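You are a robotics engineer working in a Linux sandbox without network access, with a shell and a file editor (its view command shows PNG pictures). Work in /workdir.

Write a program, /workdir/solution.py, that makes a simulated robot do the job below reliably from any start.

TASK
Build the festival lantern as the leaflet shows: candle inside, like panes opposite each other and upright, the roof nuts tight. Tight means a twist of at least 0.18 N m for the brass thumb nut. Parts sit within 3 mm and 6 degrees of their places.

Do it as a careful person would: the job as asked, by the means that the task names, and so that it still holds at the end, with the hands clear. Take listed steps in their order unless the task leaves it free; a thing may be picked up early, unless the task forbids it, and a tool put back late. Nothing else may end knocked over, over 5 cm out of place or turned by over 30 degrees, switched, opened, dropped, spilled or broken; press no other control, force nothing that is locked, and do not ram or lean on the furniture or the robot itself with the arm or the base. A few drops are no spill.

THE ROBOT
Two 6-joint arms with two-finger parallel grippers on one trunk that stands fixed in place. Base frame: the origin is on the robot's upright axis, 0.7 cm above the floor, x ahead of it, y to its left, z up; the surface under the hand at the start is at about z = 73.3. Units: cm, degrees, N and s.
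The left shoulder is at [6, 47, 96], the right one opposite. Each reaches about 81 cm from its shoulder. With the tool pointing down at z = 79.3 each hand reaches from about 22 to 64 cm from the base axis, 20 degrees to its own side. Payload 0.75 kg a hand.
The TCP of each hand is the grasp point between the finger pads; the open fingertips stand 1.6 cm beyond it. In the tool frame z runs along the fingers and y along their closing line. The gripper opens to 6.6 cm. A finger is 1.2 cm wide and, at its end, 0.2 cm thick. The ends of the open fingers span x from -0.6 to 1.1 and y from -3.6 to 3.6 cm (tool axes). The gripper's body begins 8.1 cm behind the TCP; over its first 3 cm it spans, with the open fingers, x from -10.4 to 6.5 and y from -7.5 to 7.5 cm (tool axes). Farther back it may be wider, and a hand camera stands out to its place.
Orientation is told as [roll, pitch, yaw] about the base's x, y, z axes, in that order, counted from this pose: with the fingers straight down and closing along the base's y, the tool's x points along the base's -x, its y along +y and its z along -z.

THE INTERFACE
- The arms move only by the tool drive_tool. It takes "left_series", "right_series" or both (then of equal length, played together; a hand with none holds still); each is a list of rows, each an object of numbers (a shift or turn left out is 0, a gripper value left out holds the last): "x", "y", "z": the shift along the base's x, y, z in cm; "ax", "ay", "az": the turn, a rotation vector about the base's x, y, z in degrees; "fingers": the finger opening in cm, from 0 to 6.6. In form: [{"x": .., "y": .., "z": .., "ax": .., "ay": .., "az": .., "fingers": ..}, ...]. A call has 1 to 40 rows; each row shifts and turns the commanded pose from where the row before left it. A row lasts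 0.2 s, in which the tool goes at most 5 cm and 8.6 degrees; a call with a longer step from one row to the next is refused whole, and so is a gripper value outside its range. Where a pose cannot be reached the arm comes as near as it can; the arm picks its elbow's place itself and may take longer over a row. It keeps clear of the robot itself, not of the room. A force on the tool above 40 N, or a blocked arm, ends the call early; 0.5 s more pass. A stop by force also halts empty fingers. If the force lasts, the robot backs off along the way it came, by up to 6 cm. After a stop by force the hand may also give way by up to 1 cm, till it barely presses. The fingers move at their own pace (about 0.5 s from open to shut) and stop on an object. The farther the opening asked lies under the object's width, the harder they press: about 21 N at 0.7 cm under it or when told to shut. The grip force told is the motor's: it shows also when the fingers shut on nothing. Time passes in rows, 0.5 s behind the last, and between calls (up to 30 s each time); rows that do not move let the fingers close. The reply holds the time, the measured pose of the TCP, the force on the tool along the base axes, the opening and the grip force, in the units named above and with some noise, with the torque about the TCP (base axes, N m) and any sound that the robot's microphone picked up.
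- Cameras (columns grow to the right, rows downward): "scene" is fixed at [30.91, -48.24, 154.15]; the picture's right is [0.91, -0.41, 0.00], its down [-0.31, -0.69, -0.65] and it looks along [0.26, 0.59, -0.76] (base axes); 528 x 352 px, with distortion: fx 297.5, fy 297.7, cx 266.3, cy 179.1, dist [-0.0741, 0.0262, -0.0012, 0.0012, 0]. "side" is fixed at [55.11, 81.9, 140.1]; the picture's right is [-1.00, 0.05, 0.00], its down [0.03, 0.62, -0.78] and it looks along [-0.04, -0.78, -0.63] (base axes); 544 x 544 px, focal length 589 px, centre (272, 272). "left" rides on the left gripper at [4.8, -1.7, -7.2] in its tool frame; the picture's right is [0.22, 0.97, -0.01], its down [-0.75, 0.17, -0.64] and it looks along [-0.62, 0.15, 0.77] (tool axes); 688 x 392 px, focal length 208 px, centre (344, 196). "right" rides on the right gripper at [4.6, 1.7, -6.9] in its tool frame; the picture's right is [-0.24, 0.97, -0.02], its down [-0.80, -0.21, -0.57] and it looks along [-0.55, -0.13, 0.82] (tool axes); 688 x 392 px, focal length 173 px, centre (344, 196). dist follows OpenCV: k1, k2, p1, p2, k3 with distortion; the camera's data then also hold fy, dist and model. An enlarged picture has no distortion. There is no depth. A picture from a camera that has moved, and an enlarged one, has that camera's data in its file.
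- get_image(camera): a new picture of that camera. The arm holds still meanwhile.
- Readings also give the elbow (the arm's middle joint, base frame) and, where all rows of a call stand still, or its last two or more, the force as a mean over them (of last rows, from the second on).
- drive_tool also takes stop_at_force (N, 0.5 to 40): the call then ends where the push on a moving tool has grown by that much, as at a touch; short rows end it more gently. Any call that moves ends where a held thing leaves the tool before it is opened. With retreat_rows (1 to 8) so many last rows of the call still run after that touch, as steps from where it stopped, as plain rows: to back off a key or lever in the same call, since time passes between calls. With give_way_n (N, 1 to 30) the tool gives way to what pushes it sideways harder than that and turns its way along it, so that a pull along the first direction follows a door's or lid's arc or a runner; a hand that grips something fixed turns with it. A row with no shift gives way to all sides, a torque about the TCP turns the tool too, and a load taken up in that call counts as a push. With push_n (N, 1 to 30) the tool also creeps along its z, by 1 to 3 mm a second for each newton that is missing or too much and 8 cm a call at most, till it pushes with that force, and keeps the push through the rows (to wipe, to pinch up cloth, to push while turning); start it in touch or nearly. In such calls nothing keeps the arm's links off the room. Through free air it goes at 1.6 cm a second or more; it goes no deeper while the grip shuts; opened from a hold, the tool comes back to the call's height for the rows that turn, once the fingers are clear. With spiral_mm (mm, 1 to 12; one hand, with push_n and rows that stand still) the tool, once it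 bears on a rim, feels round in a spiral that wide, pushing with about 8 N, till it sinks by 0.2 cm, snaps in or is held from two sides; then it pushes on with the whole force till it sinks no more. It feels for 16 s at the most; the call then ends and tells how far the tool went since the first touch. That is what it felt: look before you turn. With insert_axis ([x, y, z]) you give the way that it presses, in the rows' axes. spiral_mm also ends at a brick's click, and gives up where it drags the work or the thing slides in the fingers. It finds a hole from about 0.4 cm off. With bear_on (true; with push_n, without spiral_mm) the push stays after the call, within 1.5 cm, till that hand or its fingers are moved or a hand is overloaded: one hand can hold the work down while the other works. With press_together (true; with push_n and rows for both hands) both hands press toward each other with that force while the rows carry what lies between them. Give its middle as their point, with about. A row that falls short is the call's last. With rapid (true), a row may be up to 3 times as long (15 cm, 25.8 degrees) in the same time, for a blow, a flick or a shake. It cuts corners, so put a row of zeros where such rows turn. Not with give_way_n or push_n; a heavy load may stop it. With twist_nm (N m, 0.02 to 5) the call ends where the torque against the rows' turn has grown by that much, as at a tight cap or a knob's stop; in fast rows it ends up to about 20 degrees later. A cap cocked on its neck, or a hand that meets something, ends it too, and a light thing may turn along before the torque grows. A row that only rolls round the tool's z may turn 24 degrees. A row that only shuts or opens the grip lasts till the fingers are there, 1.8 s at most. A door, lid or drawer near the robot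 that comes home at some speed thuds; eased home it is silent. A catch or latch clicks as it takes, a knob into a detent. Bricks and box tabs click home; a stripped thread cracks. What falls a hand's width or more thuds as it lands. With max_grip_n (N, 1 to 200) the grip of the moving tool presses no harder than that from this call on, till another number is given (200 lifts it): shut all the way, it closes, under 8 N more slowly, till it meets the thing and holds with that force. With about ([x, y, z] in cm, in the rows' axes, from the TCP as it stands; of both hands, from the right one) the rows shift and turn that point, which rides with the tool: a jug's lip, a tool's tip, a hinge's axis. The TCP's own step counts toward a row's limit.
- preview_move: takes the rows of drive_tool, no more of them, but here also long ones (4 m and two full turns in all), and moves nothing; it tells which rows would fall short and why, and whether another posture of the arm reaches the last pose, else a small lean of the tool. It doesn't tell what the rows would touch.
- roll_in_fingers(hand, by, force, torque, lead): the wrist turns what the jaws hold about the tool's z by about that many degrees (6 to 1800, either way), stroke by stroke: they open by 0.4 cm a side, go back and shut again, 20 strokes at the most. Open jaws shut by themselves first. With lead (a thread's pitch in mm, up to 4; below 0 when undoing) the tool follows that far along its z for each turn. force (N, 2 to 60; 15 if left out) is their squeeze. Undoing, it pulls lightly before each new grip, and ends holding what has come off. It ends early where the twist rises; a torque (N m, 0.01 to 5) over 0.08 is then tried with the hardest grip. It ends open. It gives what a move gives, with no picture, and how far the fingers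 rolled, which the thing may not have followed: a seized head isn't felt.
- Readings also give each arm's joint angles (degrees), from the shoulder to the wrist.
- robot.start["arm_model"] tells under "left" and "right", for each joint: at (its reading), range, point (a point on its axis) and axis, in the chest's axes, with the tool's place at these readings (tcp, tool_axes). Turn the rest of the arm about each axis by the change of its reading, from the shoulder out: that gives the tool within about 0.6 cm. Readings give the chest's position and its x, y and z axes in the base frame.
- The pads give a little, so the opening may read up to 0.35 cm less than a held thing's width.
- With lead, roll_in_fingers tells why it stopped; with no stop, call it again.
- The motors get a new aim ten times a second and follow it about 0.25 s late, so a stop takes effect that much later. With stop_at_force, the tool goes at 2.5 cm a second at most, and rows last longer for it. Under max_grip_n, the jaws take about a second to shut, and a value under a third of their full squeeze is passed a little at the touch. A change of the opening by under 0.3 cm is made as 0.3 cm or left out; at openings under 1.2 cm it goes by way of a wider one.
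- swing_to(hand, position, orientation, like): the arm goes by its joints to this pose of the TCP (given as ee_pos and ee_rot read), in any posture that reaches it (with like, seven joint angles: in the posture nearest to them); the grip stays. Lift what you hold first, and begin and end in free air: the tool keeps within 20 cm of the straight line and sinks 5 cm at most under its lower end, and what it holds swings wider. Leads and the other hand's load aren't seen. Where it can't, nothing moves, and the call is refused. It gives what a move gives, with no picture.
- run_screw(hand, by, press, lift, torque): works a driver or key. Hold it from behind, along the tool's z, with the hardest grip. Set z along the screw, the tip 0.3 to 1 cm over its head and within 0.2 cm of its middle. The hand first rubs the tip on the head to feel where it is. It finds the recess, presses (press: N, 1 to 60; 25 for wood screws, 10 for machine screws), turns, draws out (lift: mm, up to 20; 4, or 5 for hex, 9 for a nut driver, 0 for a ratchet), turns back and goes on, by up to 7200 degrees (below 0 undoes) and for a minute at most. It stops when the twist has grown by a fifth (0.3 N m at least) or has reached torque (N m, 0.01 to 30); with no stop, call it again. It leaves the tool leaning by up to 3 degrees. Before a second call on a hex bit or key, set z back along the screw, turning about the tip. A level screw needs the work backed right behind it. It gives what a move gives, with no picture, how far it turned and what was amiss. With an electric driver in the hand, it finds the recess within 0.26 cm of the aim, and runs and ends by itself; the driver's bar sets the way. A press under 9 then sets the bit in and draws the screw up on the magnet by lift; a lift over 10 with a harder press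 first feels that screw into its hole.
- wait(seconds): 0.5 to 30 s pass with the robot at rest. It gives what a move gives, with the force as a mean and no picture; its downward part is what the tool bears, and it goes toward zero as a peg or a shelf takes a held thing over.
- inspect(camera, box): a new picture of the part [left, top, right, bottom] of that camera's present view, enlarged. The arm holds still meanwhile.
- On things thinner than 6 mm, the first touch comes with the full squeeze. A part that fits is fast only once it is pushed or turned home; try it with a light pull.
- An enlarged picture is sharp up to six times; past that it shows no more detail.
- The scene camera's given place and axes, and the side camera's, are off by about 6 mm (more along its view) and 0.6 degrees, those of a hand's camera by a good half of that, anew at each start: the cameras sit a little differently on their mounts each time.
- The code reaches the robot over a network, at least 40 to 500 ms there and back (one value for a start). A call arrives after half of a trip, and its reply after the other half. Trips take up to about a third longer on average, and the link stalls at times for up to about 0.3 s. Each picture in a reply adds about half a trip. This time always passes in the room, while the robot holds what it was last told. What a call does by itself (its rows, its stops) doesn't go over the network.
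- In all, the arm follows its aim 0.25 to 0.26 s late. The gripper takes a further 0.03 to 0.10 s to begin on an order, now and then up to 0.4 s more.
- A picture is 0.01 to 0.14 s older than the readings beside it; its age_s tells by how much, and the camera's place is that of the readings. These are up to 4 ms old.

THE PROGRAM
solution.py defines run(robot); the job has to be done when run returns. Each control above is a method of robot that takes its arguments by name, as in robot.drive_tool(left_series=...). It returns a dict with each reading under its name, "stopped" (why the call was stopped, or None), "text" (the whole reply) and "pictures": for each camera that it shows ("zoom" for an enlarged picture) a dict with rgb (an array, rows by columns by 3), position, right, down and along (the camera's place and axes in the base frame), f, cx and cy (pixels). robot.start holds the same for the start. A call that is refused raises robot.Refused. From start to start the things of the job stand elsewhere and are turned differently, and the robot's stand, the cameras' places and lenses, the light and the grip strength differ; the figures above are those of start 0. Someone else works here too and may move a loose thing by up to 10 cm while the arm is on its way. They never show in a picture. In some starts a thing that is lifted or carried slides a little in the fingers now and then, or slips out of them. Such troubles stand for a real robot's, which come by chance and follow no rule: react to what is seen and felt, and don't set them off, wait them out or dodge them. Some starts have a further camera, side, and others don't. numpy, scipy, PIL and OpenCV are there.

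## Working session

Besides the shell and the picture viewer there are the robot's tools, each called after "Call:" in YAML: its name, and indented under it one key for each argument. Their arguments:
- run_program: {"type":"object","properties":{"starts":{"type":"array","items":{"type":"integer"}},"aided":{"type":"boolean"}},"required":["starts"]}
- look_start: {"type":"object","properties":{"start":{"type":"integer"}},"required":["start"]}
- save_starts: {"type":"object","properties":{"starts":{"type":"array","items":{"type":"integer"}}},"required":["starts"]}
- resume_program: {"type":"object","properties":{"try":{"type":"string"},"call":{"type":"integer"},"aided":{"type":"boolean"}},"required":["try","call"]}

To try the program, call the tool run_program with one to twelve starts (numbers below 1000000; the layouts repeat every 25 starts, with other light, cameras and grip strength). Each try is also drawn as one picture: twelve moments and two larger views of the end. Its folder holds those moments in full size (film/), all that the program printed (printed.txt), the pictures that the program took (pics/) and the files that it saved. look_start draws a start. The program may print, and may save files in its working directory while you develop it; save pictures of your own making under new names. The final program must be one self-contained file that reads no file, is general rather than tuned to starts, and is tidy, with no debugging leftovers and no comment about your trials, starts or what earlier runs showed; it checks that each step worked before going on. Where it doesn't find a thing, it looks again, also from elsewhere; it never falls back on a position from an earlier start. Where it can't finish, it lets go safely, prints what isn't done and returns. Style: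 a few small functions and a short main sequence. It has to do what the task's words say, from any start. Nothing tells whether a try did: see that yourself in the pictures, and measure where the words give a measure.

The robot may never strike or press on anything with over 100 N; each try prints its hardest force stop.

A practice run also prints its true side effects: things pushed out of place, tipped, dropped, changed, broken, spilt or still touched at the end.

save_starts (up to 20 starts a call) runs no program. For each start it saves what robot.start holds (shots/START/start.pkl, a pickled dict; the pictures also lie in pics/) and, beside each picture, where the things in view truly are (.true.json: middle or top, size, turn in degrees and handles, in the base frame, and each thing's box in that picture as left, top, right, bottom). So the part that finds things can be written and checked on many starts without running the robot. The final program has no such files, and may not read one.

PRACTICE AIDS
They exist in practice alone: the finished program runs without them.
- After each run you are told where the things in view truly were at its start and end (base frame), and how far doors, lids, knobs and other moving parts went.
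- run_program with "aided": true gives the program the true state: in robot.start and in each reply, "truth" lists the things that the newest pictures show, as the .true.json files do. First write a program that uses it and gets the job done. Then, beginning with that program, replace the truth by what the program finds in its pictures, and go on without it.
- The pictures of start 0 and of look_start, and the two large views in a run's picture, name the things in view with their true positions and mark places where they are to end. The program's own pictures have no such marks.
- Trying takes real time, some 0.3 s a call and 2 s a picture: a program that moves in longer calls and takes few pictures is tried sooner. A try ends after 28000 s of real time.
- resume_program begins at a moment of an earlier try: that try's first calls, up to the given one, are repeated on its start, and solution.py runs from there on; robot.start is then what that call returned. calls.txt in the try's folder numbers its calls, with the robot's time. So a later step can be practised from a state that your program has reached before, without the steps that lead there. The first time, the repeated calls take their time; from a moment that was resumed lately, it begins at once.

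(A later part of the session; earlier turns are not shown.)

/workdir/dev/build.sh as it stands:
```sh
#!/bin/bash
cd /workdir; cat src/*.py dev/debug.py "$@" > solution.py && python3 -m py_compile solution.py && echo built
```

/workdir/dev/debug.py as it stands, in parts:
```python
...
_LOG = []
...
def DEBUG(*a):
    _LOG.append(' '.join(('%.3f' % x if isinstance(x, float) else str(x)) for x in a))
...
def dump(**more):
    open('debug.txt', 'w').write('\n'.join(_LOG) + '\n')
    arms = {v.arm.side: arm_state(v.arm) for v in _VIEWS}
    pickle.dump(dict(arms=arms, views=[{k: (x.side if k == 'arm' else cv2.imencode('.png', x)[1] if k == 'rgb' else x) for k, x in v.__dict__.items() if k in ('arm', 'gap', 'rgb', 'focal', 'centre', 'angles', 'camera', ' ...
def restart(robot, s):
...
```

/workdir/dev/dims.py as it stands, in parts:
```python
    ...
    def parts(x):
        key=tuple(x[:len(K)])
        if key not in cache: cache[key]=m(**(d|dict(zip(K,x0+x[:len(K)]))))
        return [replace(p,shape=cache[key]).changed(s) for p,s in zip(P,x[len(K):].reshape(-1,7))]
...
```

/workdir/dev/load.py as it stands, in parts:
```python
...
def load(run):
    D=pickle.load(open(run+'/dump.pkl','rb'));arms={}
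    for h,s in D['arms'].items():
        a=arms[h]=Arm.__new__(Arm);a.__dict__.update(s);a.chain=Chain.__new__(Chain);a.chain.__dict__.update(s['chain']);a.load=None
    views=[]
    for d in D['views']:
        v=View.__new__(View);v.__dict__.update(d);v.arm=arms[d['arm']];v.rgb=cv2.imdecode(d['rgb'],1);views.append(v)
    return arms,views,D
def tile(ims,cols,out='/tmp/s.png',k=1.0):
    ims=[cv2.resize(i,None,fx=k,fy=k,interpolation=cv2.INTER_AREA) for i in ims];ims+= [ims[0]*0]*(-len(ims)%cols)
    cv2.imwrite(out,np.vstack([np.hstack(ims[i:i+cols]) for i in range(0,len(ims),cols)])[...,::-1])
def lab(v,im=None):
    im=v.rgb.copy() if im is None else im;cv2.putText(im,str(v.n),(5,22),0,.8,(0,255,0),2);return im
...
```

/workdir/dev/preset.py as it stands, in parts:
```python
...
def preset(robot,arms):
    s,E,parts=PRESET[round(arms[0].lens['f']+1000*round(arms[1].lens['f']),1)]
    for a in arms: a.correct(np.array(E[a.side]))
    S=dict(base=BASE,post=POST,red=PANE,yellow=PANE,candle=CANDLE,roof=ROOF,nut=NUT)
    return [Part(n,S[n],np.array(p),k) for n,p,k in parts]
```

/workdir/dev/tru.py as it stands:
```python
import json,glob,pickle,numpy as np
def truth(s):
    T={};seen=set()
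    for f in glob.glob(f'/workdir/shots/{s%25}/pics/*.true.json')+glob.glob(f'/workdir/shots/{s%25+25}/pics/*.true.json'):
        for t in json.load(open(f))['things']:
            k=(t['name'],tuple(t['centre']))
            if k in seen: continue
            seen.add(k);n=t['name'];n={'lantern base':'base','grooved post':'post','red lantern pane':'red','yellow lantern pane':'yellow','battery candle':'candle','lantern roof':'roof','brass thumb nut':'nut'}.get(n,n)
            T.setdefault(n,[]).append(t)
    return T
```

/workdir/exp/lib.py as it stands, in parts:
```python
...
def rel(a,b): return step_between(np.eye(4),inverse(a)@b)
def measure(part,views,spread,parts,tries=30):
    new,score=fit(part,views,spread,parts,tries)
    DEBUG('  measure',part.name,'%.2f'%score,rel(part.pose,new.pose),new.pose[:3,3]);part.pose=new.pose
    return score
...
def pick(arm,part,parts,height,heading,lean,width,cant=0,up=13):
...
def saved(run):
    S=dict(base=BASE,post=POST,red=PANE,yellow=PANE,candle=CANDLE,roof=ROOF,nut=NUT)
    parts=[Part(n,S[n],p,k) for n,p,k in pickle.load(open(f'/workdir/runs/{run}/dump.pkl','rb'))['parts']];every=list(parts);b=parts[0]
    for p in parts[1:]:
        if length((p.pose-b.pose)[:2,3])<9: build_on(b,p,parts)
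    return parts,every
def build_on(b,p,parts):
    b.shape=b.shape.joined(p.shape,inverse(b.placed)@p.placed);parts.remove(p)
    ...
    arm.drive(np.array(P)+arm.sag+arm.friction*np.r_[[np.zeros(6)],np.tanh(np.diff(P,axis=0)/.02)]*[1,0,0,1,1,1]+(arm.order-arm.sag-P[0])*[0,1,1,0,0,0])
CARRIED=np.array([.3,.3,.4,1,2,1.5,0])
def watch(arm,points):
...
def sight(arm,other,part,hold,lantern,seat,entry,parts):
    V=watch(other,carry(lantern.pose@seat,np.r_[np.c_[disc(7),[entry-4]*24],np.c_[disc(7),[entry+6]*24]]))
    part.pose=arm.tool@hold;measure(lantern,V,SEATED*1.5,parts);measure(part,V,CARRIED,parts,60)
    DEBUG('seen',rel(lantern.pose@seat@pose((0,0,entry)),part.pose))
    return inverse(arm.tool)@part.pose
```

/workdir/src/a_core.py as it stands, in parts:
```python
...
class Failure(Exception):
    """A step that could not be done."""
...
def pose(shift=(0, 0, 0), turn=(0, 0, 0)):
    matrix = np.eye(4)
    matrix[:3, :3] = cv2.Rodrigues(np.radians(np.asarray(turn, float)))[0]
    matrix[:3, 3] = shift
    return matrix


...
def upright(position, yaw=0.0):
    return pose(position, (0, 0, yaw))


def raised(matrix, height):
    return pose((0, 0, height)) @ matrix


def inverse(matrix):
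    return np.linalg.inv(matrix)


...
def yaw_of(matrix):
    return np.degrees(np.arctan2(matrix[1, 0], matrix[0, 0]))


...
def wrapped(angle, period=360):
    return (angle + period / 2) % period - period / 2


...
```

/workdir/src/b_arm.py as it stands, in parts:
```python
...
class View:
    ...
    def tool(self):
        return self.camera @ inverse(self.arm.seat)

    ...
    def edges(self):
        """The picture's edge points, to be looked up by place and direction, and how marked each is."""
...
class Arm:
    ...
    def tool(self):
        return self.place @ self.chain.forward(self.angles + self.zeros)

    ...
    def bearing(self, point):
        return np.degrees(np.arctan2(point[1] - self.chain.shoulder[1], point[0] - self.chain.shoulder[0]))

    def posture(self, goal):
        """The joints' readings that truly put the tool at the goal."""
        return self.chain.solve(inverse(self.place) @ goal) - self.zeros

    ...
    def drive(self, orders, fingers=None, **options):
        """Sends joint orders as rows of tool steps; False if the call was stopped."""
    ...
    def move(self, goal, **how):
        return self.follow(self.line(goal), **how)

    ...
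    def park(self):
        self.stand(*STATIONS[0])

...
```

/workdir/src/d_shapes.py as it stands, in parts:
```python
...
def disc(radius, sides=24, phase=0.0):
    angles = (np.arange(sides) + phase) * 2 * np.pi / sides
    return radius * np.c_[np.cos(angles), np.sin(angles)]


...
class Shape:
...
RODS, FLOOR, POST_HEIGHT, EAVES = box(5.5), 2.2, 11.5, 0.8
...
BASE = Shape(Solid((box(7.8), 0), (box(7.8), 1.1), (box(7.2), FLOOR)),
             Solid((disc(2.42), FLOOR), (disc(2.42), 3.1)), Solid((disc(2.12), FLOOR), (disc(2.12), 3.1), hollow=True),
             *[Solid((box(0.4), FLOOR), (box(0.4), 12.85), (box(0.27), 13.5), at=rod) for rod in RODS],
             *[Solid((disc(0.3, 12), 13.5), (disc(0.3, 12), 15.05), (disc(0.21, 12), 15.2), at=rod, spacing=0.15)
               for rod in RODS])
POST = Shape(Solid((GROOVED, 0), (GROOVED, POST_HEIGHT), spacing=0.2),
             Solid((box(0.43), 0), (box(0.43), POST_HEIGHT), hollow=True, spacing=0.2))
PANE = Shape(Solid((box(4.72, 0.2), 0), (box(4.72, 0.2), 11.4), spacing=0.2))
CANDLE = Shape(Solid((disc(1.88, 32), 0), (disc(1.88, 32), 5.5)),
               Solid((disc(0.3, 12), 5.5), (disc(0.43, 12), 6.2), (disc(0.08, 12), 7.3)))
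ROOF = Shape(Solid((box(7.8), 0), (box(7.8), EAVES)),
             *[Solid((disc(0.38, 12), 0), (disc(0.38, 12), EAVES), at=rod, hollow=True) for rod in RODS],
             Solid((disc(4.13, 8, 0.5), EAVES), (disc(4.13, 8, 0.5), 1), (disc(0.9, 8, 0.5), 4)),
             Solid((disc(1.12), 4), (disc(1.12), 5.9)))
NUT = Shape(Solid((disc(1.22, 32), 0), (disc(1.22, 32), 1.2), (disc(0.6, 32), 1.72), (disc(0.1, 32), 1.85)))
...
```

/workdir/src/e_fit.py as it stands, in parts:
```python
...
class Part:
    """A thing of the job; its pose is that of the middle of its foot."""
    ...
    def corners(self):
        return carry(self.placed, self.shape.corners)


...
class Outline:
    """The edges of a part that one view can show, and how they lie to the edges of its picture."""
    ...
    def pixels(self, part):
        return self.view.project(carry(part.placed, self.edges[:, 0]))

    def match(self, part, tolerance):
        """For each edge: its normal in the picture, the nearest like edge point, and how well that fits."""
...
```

View /tmp/s.png

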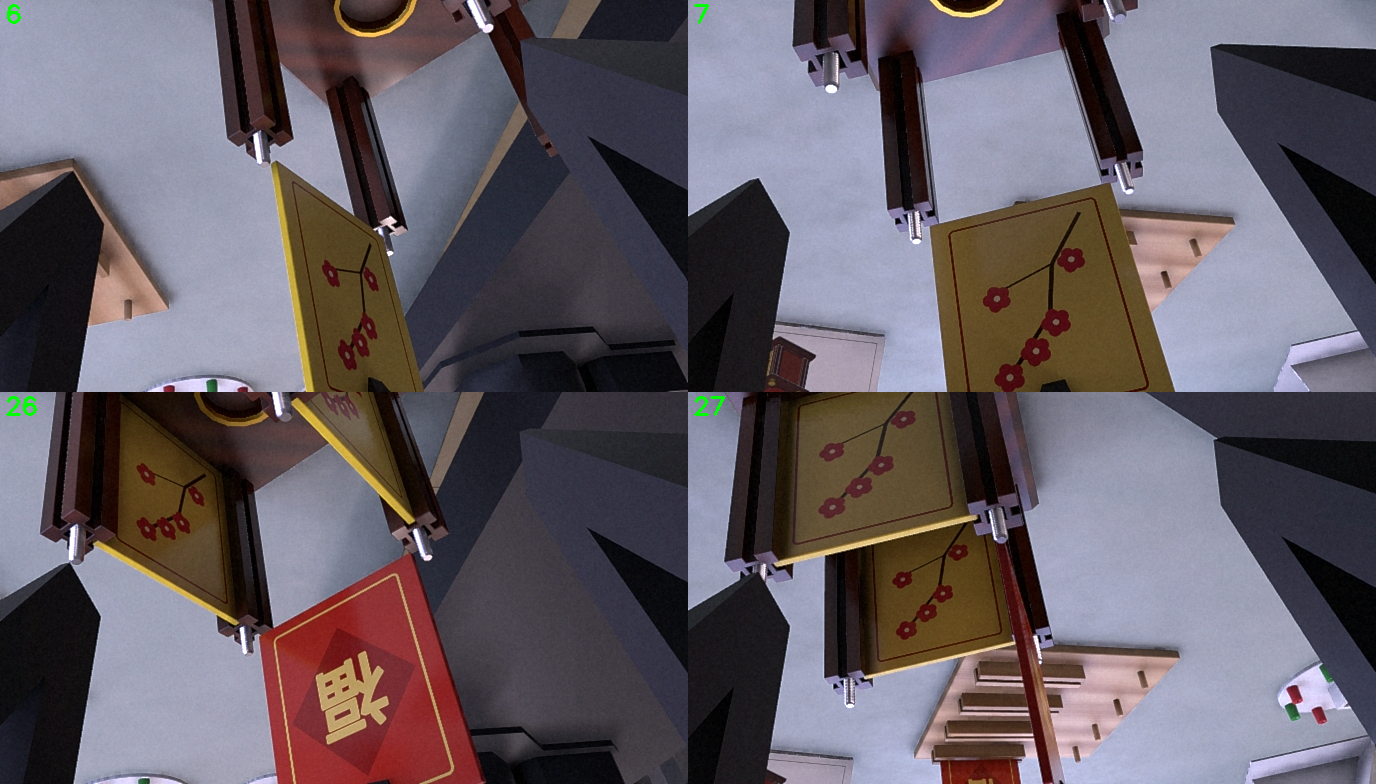

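```bash
cd /workdir && cat >> exp/lib.py <<'E'
def push(arm): return arm.reply[arm.side+'_ft_force'][2]
def insert(arm,other,part,hold,base,seat,entry,parts):
    at=lambda z:base.pose@seat@pose((0,0,z))@inverse(hold)
    arm.move(at(entry+3))
    for attempt in range(6):
        arm.move(at(entry+1.4),pace=.3);arm.move(at(entry+.9),pace=.3)
        hold=sight(arm,other,part,hold,base,seat,entry,parts)
        arm.move(at(entry+.55),pace=.3);F0=push(arm);arm.move(at(entry+.3),pace=.3);F0=(F0+push(arm))/2
        z=entry+.3
        while z>-.3:
            z-=np.clip(min(.3+(entry-z)*.25,z*.6),.3,1.2)
            arm.move(at(z),pace=.2,learn=False);e=rel(at(z)@hold,arm.tool@hold);DEBUG('down',z,e,arm.reply[arm.side+'_ft_force'])
            if push(arm)-F0>4 or e[2]>.55: break
        if z+e[2]<.3: return hold
    raise Failure('blocked')
E
cat > exp/e9.py <<'E'

def run(robot):
  try:
    arms=L,R=restart(robot,22);preset(robot,arms);parts,every=saved('018_start22')
    base=parts[0];s=base.scale
    panes=[p for p in parts if p.shape is PANE][::-1]
    for pane,side,lean in zip(panes,(0,180,90,270),(0,0,10,25)):
        b=L.bearing(pane.pose[:3,3]);h=b+wrapped(yaw_of(pane.pose)-b,180)
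        hold=pick(L,pane,parts,9.7*s,h,lean,.8,cant=0 if lean<20 else 8)
        seats=[upright((0,0,0),side)@upright(np.r_[0,5.5,FLOOR]*s,a) for a in(0,180)]
        seat=min(seats,key=lambda S:abs(L.posture(base.pose@S@inverse(hold))[5]))
        insert(L,R,pane,hold,base,seat,11.5*s,parts)
        L.drive([L.order],fingers=2);L.move(raised(L.tool,6),pace=.5)
        pane.pose=base.pose@seat;build_on(base,pane,parts)
    L.park()
    roof=[p for p in parts if p.shape is ROOF][0]
    hold=pick(R,roof,parts,5*s,R.bearing(roof.pose[:3,3]),30,2.2,up=18)
    seats=[upright((0,0,13.7*s),a) for a in(0,90,180,270)]
    seat=min(seats,key=lambda S:abs(R.posture(base.pose@S@inverse(hold))[5]))
    insert(R,L,roof,hold,base,seat,1.5*s,parts)
    R.drive([R.order],fingers=4);R.move(raised(R.tool,6),pace=.5);roof.pose=base.pose@seat
  finally: dump(parts=[(p.name,p.pose,p.scale) for p in every])
E
dev/build.sh dev/preset.py exp/lib.py exp/e9.py
```

```text
built
```

Call:
resume_program:
  try: "018_start22"
  call: 171

```text
start 22: the program crashed; ended at 641 s after 179 calls; force stops 0; side effects: lantern pane1 is still touched; picture: runs/026_start22/film.png
truly, at the start (base frame, cm): lantern base middle [53.3, 9.3, 81.7], turned -73.0 degrees; grooved post middle [47.5, 41.1, 80.9], turned -21.0 degrees; grooved post middle [54.0, 43.2, 80.9], turned -75.0 degrees; grooved post middle [58.7, 47.5, 80.9], turned -137.0 degrees; grooved post middle [64.0, 46.7, 80.9], turned 120.0 degrees; red lantern pane middle [67.5, 36.6, 80.8], turned -71.0 degrees; yellow lantern pane middle [56.2, 32.7, 80.8], turned -71.0 degrees; red lantern pane middle [61.8, 34.6, 80.8], turned -71.0 degrees; yellow lantern pane middle [50.5, 30.8, 80.8], turned -71.0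 degrees; battery candle middle [58.0, -32.9, 77.8], turned 113.0 degrees; lantern roof middle [67.6, -17.1, 77.1], turned -85.0 degrees; brass thumb nut middle [44.9, -10.6, 75.1], turned 105.0 degrees; brass thumb nut middle [52.7, -17.0, 75.1], turned 138.0 degrees; brass thumb nut middle [40.2, -13.2, 75.1], turned 111.0 degrees; brass thumb nut middle [49.3, -12.9, 75.1], turned 72.0 degrees; pine parts board middle [57.4, 37.9, 75.6], turned -71.0 degrees
truly, at the end (base frame, cm): lantern base middle [32.1, 5.8, 81.7], turned -42.0 degrees; grooved post middle [32.4, -2.0, 82.1], turned -42.0 degrees; grooved post middle [39.8, 6.1, 82.1], turned -132.0 degrees; grooved post middle [24.3, 5.4, 82.1], turned 135.0 degrees; grooved post middle [31.7, 13.5, 82.1], turned 45.0 degrees; red lantern pane middle [67.6, 36.6, 80.8], turned -71.0 degrees; yellow lantern pane middle [28.4, 1.6, 82.0], turned -42.0 degrees; red lantern pane middle [61.9, 34.7, 80.8], turned -71.0 degrees; yellow lantern pane middle [35.8, 9.8, 82.0], turned -42.0 degrees; battery candle middle [58.0, -32.9, 77.8], turned 113.0 degrees; lantern roof middle [67.6, -17.1, 77.1], turned -85.0 degrees; brass thumb nut middle [44.9, -10.6, 75.1], turned 105.0 degrees; brass thumb nut middle [52.7, -17.0, 75.1], turned 138.0 degrees; brass thumb nut middle [40.2, -13.2, 75.1], turned 111.0 degrees; brass thumb nut middle [49.3, -12.9, 75.1], turned 72.0 degrees
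Traceback (most recent call last):
  File "solution.py", line 728, in run
    insert(L,R,pane,hold,base,seat,11.5*s,parts)
    ~~~~~~^^^^^^^^^^^^^^^^^^^^^^^^^^^^^^^^^^^^^^
  File "solution.py", line 716, in insert
    raise Failure('blocked')
<run_path>.Failure: blocked
```

```bash
cd /workdir && grep -v '^    \. ' runs/026_start22/debug.txt | grep -v '^down\|^at\|^shut\|measure base'| head -50;grep -v '^    \. ' runs/026_start22/debug.txt | tail -22; wc -l runs/026_start22/calls.txt
```

```text
  measure yellow 0.71 [ 0.03  0.02 -0.06 -0.11  0.14 -1.34] [50.92 31.32 75.23]
  measure yellow 0.96 [ 0.08 -0.03 -0.08 -0.11 -0.    0.07] [50.91 31.18 88.11]
  measure yellow 0.79 [-0.06  0.05  0.56  0.01  0.11 -0.01] [35.78 10.65 89.13]
seen [-0.11  0.18  1.14 -0.07 -0.11 -0.13]
  measure yellow 0.75 [ 0.04  0.25 -0.08  1.31  0.14 -0.52] [57.   33.3  75.07]
  measure yellow 0.89 [ 0.01 -0.23  0.13 -1.37 -0.04  0.12] [56.68 33.19 87.32]
  measure yellow 0.78 [-0.07  0.03 -0.18 -0.19  0.19 -0.03] [28.12  2.42 88.83]
seen [-0.14 -0.11  0.89 -0.31  0.06  0.12]
  measure yellow 0.75 [-0.05 -0.04  0.1  -0.22  0.08 -0.03] [28.34  2.3  89.1 ]
seen [ 0.02 -0.02  1.12 -0.33 -0.07 -0.24]
  measure yellow 0.74 [ 0.01  0.02  0.03 -0.07 -0.06 -0.05] [28.29  2.46 88.88]
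seen [-0.1   0.04  0.89  0.3   0.22 -0.14]
  measure yellow 0.75 [-0.04 -0.   -0.03  0.07  0.14  0.02] [28.24  2.43 88.68]
seen [-0.11  0.01  0.7   0.    0.29 -0.13]
  measure yellow 0.76 [-0.03 -0.02 -0.01 -0.06  0.18  0.03] [28.33  2.23 89.13]
seen [ 0.05 -0.05  1.17 -0.27  0.17 -0.13]
  measure yellow 0.75 [-0.02 -0.01  0.01  0.07  0.31 -0.07] [28.28  2.3  88.59]
seen [-0.08 -0.01  0.61  0.09  0.28 -0.2 ]
down 4.578 [ 0.01  0.04  0.01 -0.2  -0.42 -0.08] [1.1, -2.2, 0.8]
down 3.378 [-0.01  0.05  0.15 -0.2  -0.42 -0.08] [-0.7, 0.7, 1.1]
down 2.178 [ 0.06  0.04  0.08 -0.1  -0.32 -0.09] [-0.3, 1.2, 0.6]
down 0.978 [ 0.1   0.06  0.17 -0.01 -0.42 -0.1 ] [-0.3, -0.9, 2.0]
down 0.391 [ 0.18  0.02  0.4  -0.21 -0.62 -0.1 ] [-3.4, 5.8, 6.6]
  measure base 0.57 [ 0.01 -0.02  0.01 -0.01  0.11  0.09] [31.97  6.48 74.3 ]
  measure yellow 0.75 [-0.02 -0.01  0.01  0.07  0.31 -0.07] [28.28  2.3  88.59]
seen [-0.08 -0.01  0.61  0.09  0.28 -0.2 ]
down 11.500 [ 0.03  0.02  0.08 -0.14 -0.21  0.1 ] [0.8, -1.8, 2.0]
down 11.200 [-0.06  0.05 -0.27 -0.03 -0.02  0.09] [-0.4, 3.1, -0.7]
down 10.825 [ 0.04  0.03  0.15 -0.14 -0.21  0.1 ] [0.4, -0.1, -0.1]
down 10.356 [-0.01  0.08 -0.27 -0.03 -0.12  0.09] [1.6, -3.0, 1.4]
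down 9.770 [ 0.03  0.05 -0.05 -0.14 -0.21  0.09] [0.7, -1.5, 0.5]
down 9.038 [ 0.01  0.05  0.08 -0.03 -0.12 -0.02] [0.0, 1.7, -0.6]
down 8.122 [ 0.05  0.03  0.22 -0.03 -0.12 -0.02] [-0.3, 0.6, 2.0]
down 6.978 [ 0.04  0.06  0.24 -0.03 -0.22 -0.03] [0.8, -0.5, 0.6]
down 5.778 [ 0.    0.05  0.13 -0.03 -0.12 -0.03] [-0.6, 1.1, -0.4]
down 4.578 [ 0.02  0.01  0.16 -0.13 -0.12 -0.14] [0.1, 0.3, 1.3]
down 3.378 [ 0.04  0.04  0.3  -0.13 -0.12 -0.14] [0.5, -0.1, 2.2]
down 2.178 [ 0.03  0.05  0.25 -0.13 -0.12 -0.15] [0.8, -0.1, 1.2]
down 0.978 [ 0.06  0.02  0.27 -0.23 -0.11 -0.15] [0.4, -0.5, 1.1]
down 0.391 [ 0.07  0.01  0.44 -0.23 -0.11 -0.15] [0.3, -0.2, 8.1]
350 runs/026_start22/calls.txt
```

```bash
cd /workdir && grep -n 'down 0\.\|down -\|down 11\|down 10\|measure\|view\|at grasp\|shut\|seen' runs/026_start22/debug.txt | head -48 | cut -c1-120; grep -n -B1 'down 0.391\|down 0.091' runs/026_start22/debug.txt | head -12
```

```text
3:    . view 0 left f=479
4:  measure yellow 0.71 [ 0.03  0.02 -0.06 -0.11  0.14 -1.34] [50.92 31.32 75.23]
8:at grasp [ 0.09 -0.05  0.28 -0.09  0.15  0.1 ]
10:shut [ 0.06 -0.12  0.28  0.11 -0.03  0.1 ]
13:    . view 1 left f=326
14:  measure yellow 0.96 [ 0.08 -0.03 -0.08 -0.11 -0.    0.07] [50.91 31.18 88.11]
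19:    . view 2 right f=674
21:    . view 3 right f=677
22:  measure base 0.66 [-0.09 -0.12  0.24 -0.08  0.23  0.28] [31.94  6.52 74.28]
23:  measure yellow 0.79 [-0.06  0.05  0.56  0.01  0.11 -0.01] [35.78 10.65 89.13]
24:seen [-0.11  0.18  1.14 -0.07 -0.11 -0.13]
28:down 11.500 [ 0.04 -0.02  0.1   0.18 -0.21  0.15] [1.0, -1.0, 1.6]
30:down 11.200 [-0.02 -0.   -0.    0.18 -0.11  0.15] [0.6, -1.2, 1.7]
32:down 10.825 [-0.03  0.04 -0.05  0.17 -0.21  0.25] [1.6, -0.7, 1.4]
34:down 10.356 [ 0.03  0.04  0.1   0.17 -0.21  0.25] [-0.3, -1.0, 1.0]
52:down 0.978 [ 0.21  0.06  0.07  0.17 -0.21  0.1 ] [0.1, 0.3, 1.8]
54:down 0.391 [ 0.11  0.09  0.02  0.17 -0.21  0.1 ] [0.5, -1.2, 0.9]
56:down 0.091 [ 0.16  0.11  0.06  0.17 -0.31  0.1 ] [1.1, 0.0, 1.6]
58:down -0.209 [ 0.13  0.08  0.23  0.17 -0.21  0.1 ] [-0.6, 1.7, 4.6]
63:    . view 4 left f=484
64:  measure yellow 0.75 [ 0.04  0.25 -0.08  1.31  0.14 -0.52] [57.   33.3  75.07]
68:at grasp [-0.01  0.    0.07 -0.12 -0.03  0.05]
70:shut [-0.04 -0.08  0.11 -0.02  0.17  0.05]
73:    . view 5 left f=328
74:  measure yellow 0.89 [ 0.01 -0.23  0.13 -1.37 -0.04  0.12] [56.68 33.19 87.32]
79:    . view 6 right f=678
81:    . view 7 right f=674
82:  measure base 0.60 [-0.02  0.07 -0.01  0.1   0.17 -0.2 ] [31.98  6.59 74.26]
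83:  measure yellow 0.78 [-0.07  0.03 -0.18 -0.19  0.19 -0.03] [28.12  2.42 88.83]
84:seen [-0.14 -0.11  0.89 -0.31  0.06  0.12]
88:down 11.500 [-0.11  0.07 -0.22  0.3   0.14 -0.12] [2.3, -4.2, 0.7]
90:down 11.200 [-0.03  0.06  0.    0.09  0.05  0.09] [0.1, -1.2, -0.8]
92:down 10.825 [-0.02  0.05 -0.1   0.09  0.05  0.09] [2.7, -4.2, 1.1]
94:down 10.356 [-0.01  0.05 -0.    0.09  0.05  0.09] [1.9, -4.1, 0.5]
112:down 0.978 [ 0.04  0.06 -0.18  0.19 -0.05 -0.16] [0.3, -0.3, 0.3]
114:down 0.391 [ 0.19  0.04  0.35  0.08 -0.35 -0.06] [1.3, -2.2, 12.4]
117:    . view 8 right f=674
119:    . view 9 right f=677
120:  measure base 0.58 [ 0.04 -0.02  0.04  0.02  0.09  0.13] [31.99  6.54 74.31]
121:  measure yellow 0.75 [-0.05 -0.04  0.1  -0.22  0.08 -0.03] [28.34  2.3  89.1 ]
122:seen [ 0.02 -0.02  1.12 -0.33 -0.07 -0.24]
126:down 11.500 [-0.02  0.02 -0.16  0.15  0.02 -0.18] [2.7, -6.7, 1.3]
128:down 11.200 [-0.09  0.05 -0.29  0.16  0.22 -0.18] [2.6, -6.4, 1.1]
130:down 10.825 [-0.08  0.05 -0.05  0.15  0.12 -0.18] [2.4, -4.9, 0.1]
132:down 10.356 [-0.07  0.03 -0.16  0.14  0.13  0.02] [1.8, -4.0, 0.4]
150:down 0.978 [-0.07  0.13 -0.15  0.23  0.03 -0.13] [0.8, -1.6, 2.1]
152:down 0.391 [-0.02  0.09  0.42  0.22 -0.17 -0.13] [-0.9, 2.3, 11.6]
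155:    . view 10 right f=678
53-    . t366.0 l n5 [36.04 10.19 87.13] lag[ 0.02  0.73  0.37 -0.31  0.06  0.28] gap 0.29 30N F[0.5, -1.2, 0.9]   
54:down 0.391 [ 0.11  0.09  0.02  0.17 -0.21  0.1 ] [0.5, -1.2, 0.9]
55-    . t367.6 l n4 [36.08 10.19 86.87] lag[-0.02  0.77  0.38 -0.33  0.1   0.25] gap 0.29 30N F[1.1, 0.0, 1.6]   
56:down 0.091 [ 0.16  0.11  0.06  0.17 -0.31  0.1 ] [1.1, 0.0, 1.6]
--
113-    . t436.4 l n4 [28.66  2.03 87.92] lag[ 0.04  0.91  0.68 -0.3  -0.33 -0.07] gap 0.29 29N F[1.3, -2.2, 12.4]   
114:down 0.391 [ 0.19  0.04  0.35  0.08 -0.35 -0.06] [1.3, -2.2, 12.4]
--
151-    . t476.7 l n5 [28.59  2.06 87.94] lag[ 0.1   1.18  0.35 -0.37 -0.49 -0.05] gap 0.29 30N F[-0.9, 2.3, 11.6]   
152:down 0.391 [-0.02  0.09  0.42  0.22 -0.17 -0.13] [-0.9, 2.3, 11.6]
--
189-    . t517.1 l n5 [28.68  2.01 87.91] lag[-0.2   1.19  0.29  0.15 -0.13 -0.41] gap 0.29 30N F[0.2, 0.4, 12.6]   
```

```bash
cd /workdir && python3 - <<'E'
p='exp/lib.py';s=open(p).read()
s=s.replace("np.r_[np.c_[disc(7),[entry-4]*24],np.c_[disc(7),[entry+6]*24]]","np.r_[np.c_[disc(3),[entry-2]*24],part.shape.corners+[0,0,entry+1.5],part.shape.corners+[0,0,entry-2]]")
s=s.replace("CARRIED=np.array([.3,.3,.4,1,2,1.5,0])","CARRIED=np.array([.3,.3,1.3,1,2,1.5,0])").replace("measure(part,V,CARRIED,parts,60)","measure(part,V,CARRIED,parts,150)")
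open(p,'w').write(s)
E
dev/build.sh dev/preset.py exp/lib.py exp/e9.py
```

```text
built
```

Call:
resume_program:
  try: "018_start22"
  call: 171

```text
start 22: the program crashed; ended at 568 s after 146 calls; force stops 0; side effects: lantern pane2 is still touched; picture: runs/027_start22/film.png
truly, at the start (base frame, cm): lantern base middle [53.3, 9.3, 81.7], turned -73.0 degrees; grooved post middle [47.5, 41.1, 80.9], turned -21.0 degrees; grooved post middle [54.0, 43.2, 80.9], turned -75.0 degrees; grooved post middle [58.7, 47.5, 80.9], turned -137.0 degrees; grooved post middle [64.0, 46.7, 80.9], turned 120.0 degrees; red lantern pane middle [67.5, 36.6, 80.8], turned -71.0 degrees; yellow lantern pane middle [56.2, 32.7, 80.8], turned -71.0 degrees; red lantern pane middle [61.8, 34.6, 80.8], turned -71.0 degrees; yellow lantern pane middle [50.5, 30.8, 80.8], turned -71.0 degrees; battery candle middle [58.0, -32.9, 77.8], turned 113.0 degrees; lantern roof middle [67.6, -17.1, 77.1], turned -85.0 degrees; brass thumb nut middle [44.9, -10.6, 75.1], turned 105.0 degrees; brass thumb nut middle [52.7, -17.0, 75.1], turned 138.0 degrees; brass thumb nut middle [40.2, -13.2, 75.1], turned 111.0 degrees; brass thumb nut middle [49.3, -12.9, 75.1], turned 72.0 degrees; pine parts board middle [57.4, 37.9, 75.6], turned -71.0 degrees
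truly, at the end (base frame, cm): lantern base middle [32.1, 5.8, 81.7], turned -43.0 degrees; grooved post middle [32.4, -2.0, 82.1], turned -43.0 degrees; grooved post middle [39.8, 6.1, 82.1], turned -134.0 degrees; grooved post middle [24.3, 5.4, 82.1], turned 137.0 degrees; grooved post middle [31.7, 13.6, 82.1], turned 45.0 degrees; red lantern pane middle [67.6, 36.6, 80.8], turned -71.0 degrees; yellow lantern pane middle [28.3, 1.7, 82.0], turned -42.0 degrees; red lantern pane middle [27.8, 9.9, 93.5], turned -131.0 degrees; yellow lantern pane middle [35.7, 9.8, 82.0], turned -42.0 degrees; battery candle middle [58.0, -32.9, 77.8], turned 113.0 degrees; lantern roof middle [67.6, -17.1, 77.1], turned -85.0 degrees; brass thumb nut middle [44.9, -10.6, 75.1], turned 105.0 degrees; brass thumb nut middle [52.7, -17.0, 75.1], turned 138.0 degrees; brass thumb nut middle [40.2, -13.2, 75.1], turned 111.0 degrees; brass thumb nut middle [49.3, -12.9, 75.1], turned 72.0 degrees; white melon seed dish middle [49.0, -42.5, 75.9], turned 31.0 degrees
Traceback (most recent call last):
  File "solution.py", line 728, in run
    insert(L,R,pane,hold,base,seat,11.5*s,parts)
    ~~~~~~^^^^^^^^^^^^^^^^^^^^^^^^^^^^^^^^^^^^^^
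  File "solution.py", line 716, in insert
    raise Failure('blocked')
<run_path>.Failure: blocked
```

```bash
cd /workdir && grep -v '^    \. ' runs/027_start22/debug.txt | grep -v '^down\|^at\|^shut\|measure base'| head -50;grep -v '^    \. ' runs/027_start22/debug.txt | tail -10; wc -l runs/027_start22/calls.txt
```

```text
  measure yellow 0.78 [-0.01 -0.15 -0.08 -1.02  0.29 -1.16] [50.74 31.29 75.2 ]
  measure yellow 0.96 [-0.04  0.16 -0.11  0.93  0.14  0.1 ] [50.9  31.24 87.94]
  measure yellow 0.62 [-0.09  0.08  0.33  0.22  0.12 -0.1 ] [35.76 10.64 88.83]
seen [-0.14  0.16  0.82  0.28 -0.17 -0.39]
  measure yellow 0.76 [ 0.01  0.27 -0.08  1.49  0.18 -0.48] [57.01 33.33 75.07]
  measure yellow 0.75 [-0.04 -0.03  0.04 -0.24  0.17 -0.18] [56.92 33.27 87.62]
  measure yellow 0.72 [-0.01 -0.22 -0.32 -1.3  -0.14  0.17] [28.12  2.22 88.48]
seen [-0.02 -0.26  0.55 -1.45 -0.22  0.3 ]
  measure red 0.94 [ 0.23 -0.16 -0.03  2.49  0.12  0.3 ] [62.36 34.83 75.02]
  measure red 0.76 [ 0.28  0.01  0.1  -0.01 -1.62 -0.76] [61.06 34.6  88.34]
  measure red 0.46 [-0.18  0.14  0.02  0.03  0.13  0.34] [28.23 10.34 88.88]
seen [-0.29  0.04  0.9  -0.24  0.31 -0.12]
  measure red 0.46 [-0.08  0.1   0.01  0.32  0.23  0.21] [28.13 10.18 88.9 ]
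seen [-0.09  0.07  0.93  0.36  0.3   0.16]
  measure red 0.45 [ 0.01 -0.02 -0.06 -0.04 -0.07  0.12] [28.05 10.22 88.85]
seen [-0.08 -0.03  0.87 -0.07 -0.07  0.02]
  measure red 0.46 [ 0.04 -0.03  0.11  0.06 -0.24 -0.15] [27.93 10.14 89.13]
seen [ 0.06 -0.04  1.14 -0.09 -0.15 -0.04]
  measure red 0.49 [-0.    0.01  0.01 -0.   -0.24  0.07] [28.02 10.11 88.97]
seen [ 0.04  0.05  0.98  0.06 -0.13  0.29]
  measure red 0.44 [ 0.14  0.11 -0.87 -0.29  0.46 -0.12] [27.93 10.02 87.88]
seen [ 0.16  0.06 -0.11 -0.48  0.54 -0.18]
seen [ 0.04  0.05  0.98  0.06 -0.13  0.29]
down 11.500 [ 0.03  0.02  0.18  0.06 -0.1  -0.02] [1.2, -2.0, 1.3]
down 11.200 [-0.09  0.19  0.31  0.46 -0.2   0.14] [2.4, -1.5, 11.9]
  measure base 0.65 [-0.01 -0.01 -0.    0.01  0.05  0.01] [31.9   6.55 74.22]
  measure red 0.44 [ 0.14  0.11 -0.87 -0.29  0.46 -0.12] [27.93 10.02 87.88]
seen [ 0.16  0.06 -0.11 -0.48  0.54 -0.18]
down 11.500 [ 0.03 -0.04 -0.05 -0.08 -0.05  0.06] [-0.3, 0.7, 0.4]
down 11.200 [ 0.05  0.02  0.08  0.02 -0.13 -0.03] [1.6, -1.7, 0.3]
down 10.825 [ 0.02 -0.09  0.07 -0.08 -0.13  0.05] [1.3, 0.5, 1.0]
down 10.356 [ 0.08  0.14  0.31  0.41 -0.15  0.23] [1.3, -0.8, 9.5]
317 runs/027_start22/calls.txt
```

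```bash
cd /workdir && cat >> dev/debug.py <<'E'
_FITS = []
_fit = fit
def _pd(p): return dict(p.__dict__, shape=p.shape.__dict__)
def fit(part, views, spread, others=(), *a, **k):
    new, score = _fit(part, views, spread, others, *a, **k)
    _FITS.append((_pd(part), [v.n for v in views], spread, [_pd(o) for o in others if o is not part], _pd(new), score))
    _LOG.append('    . fit %d' % (len(_FITS) - 1))
    return new, score
E
sed -i "s/pickle.dump(dict(arms=arms,/pickle.dump(dict(fits=_FITS, arms=arms,/" dev/debug.py
cat >> dev/load.py <<'E'
def unpd(d):
    sh=Shape.__new__(Shape);sh.__dict__.update(d['shape'])
    for S in (BASE,POST,PANE,CANDLE,ROOF,NUT):
        if S.corners.shape==sh.corners.shape and np.allclose(S.corners,sh.corners,atol=.2): sh=S
    return Part(**dict(d,shape=sh))
def getfit(D,V,i):
    p,vs,sp,ot,new,sc=D['fits'][i];return unpd(p),[V[j] for j in vs],sp,[unpd(o) for o in ot],unpd(new),sc
def draw1(v,p,others,k=1.5,gain=1.5,edges=False):
    im=cv2.resize(cv2.convertScaleAbs(v.rgb,alpha=gain),None,fx=k,fy=k,interpolation=cv2.INTER_CUBIC)
    if edges:
        for (x,y),m in zip(v.edges[0].data[:,:2],v.edges[1]): im[min(int((y+.5)*k),im.shape[0]-1),min(int((x+.5)*k),im.shape[1]-1)]=(0,255*m,255)
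    o=Outline(p,v,others,3000)
    if len(o.edges):
        for (x,y),w in zip(o.pixels(p),o.match(p,.06)[2]): cv2.circle(im,(int(((x+.5)*k-.5)*16),int(((y+.5)*k-.5)*16)),20,(0,255,0) if w>.4 else (255,0,255),-1,cv2.LINE_AA,4)
    return lab(v,cv2.resize(im,(int(688*k),int(392*k))))
E
cat > dev/showfit.py <<'E'
exec(open('/workdir/dev/load.py').read())
A,V,D=load('/workdir/runs/'+sys.argv[1]);ims=[]
for i in sys.argv[2:]:
    p,vs,sp,ot,new,sc=getfit(D,V,int(i));print(i,p.name,round(sc,2),[v.n for v in vs])
    ims+=[draw1(v,new,ot,float(os.environ.get('K',1)),edges='E' in os.environ) for v in vs[:4]]
tile(ims,2)
E
grep -n 'view\|measure red' runs/027_start22/debug.txt | sed -n 9,20p; cat > /tmp/p.py <<'E'
exec(open('dev/load.py').read())
A,V,D=load('runs/027_start22')
p=Part('red',PANE,upright((28.13,10.18,88.9),-133),1.0)
q,sc=fit(p,V[12:14],np.array([.3,.3,1.3,1,2,1.5,0]),tries=300);print(sc,q.pose,yaw_of(q.pose))
tile([draw1(v,q,[],2,edges=True) for v in V[12:14]],1)
E
python3 /tmp/p.py
```

```text
125:    . view 8 left f=477
126:  measure red 0.94 [ 0.23 -0.16 -0.03  2.49  0.12  0.3 ] [62.36 34.83 75.02]
135:    . view 9 left f=314
136:  measure red 0.76 [ 0.28  0.01  0.1  -0.01 -1.62 -0.76] [61.06 34.6  88.34]
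141:    . view 10 right f=621
143:    . view 11 right f=610
145:  measure red 0.46 [-0.18  0.14  0.02  0.03  0.13  0.34] [28.23 10.34 88.88]
155:    . view 12 right f=610
157:    . view 13 right f=616
159:  measure red 0.46 [-0.08  0.1   0.01  0.32  0.23  0.21] [28.13 10.18 88.9 ]
169:    . view 14 right f=616
171:    . view 15 right f=605
0.47462796303230786 [[-0.68  0.73 -0.   28.19]
 [-0.73 -0.68 -0.   10.1 ]
 [-0.    0.    1.   88.79]
 [ 0.    0.    0.    1.  ]] -132.8232069189816
```

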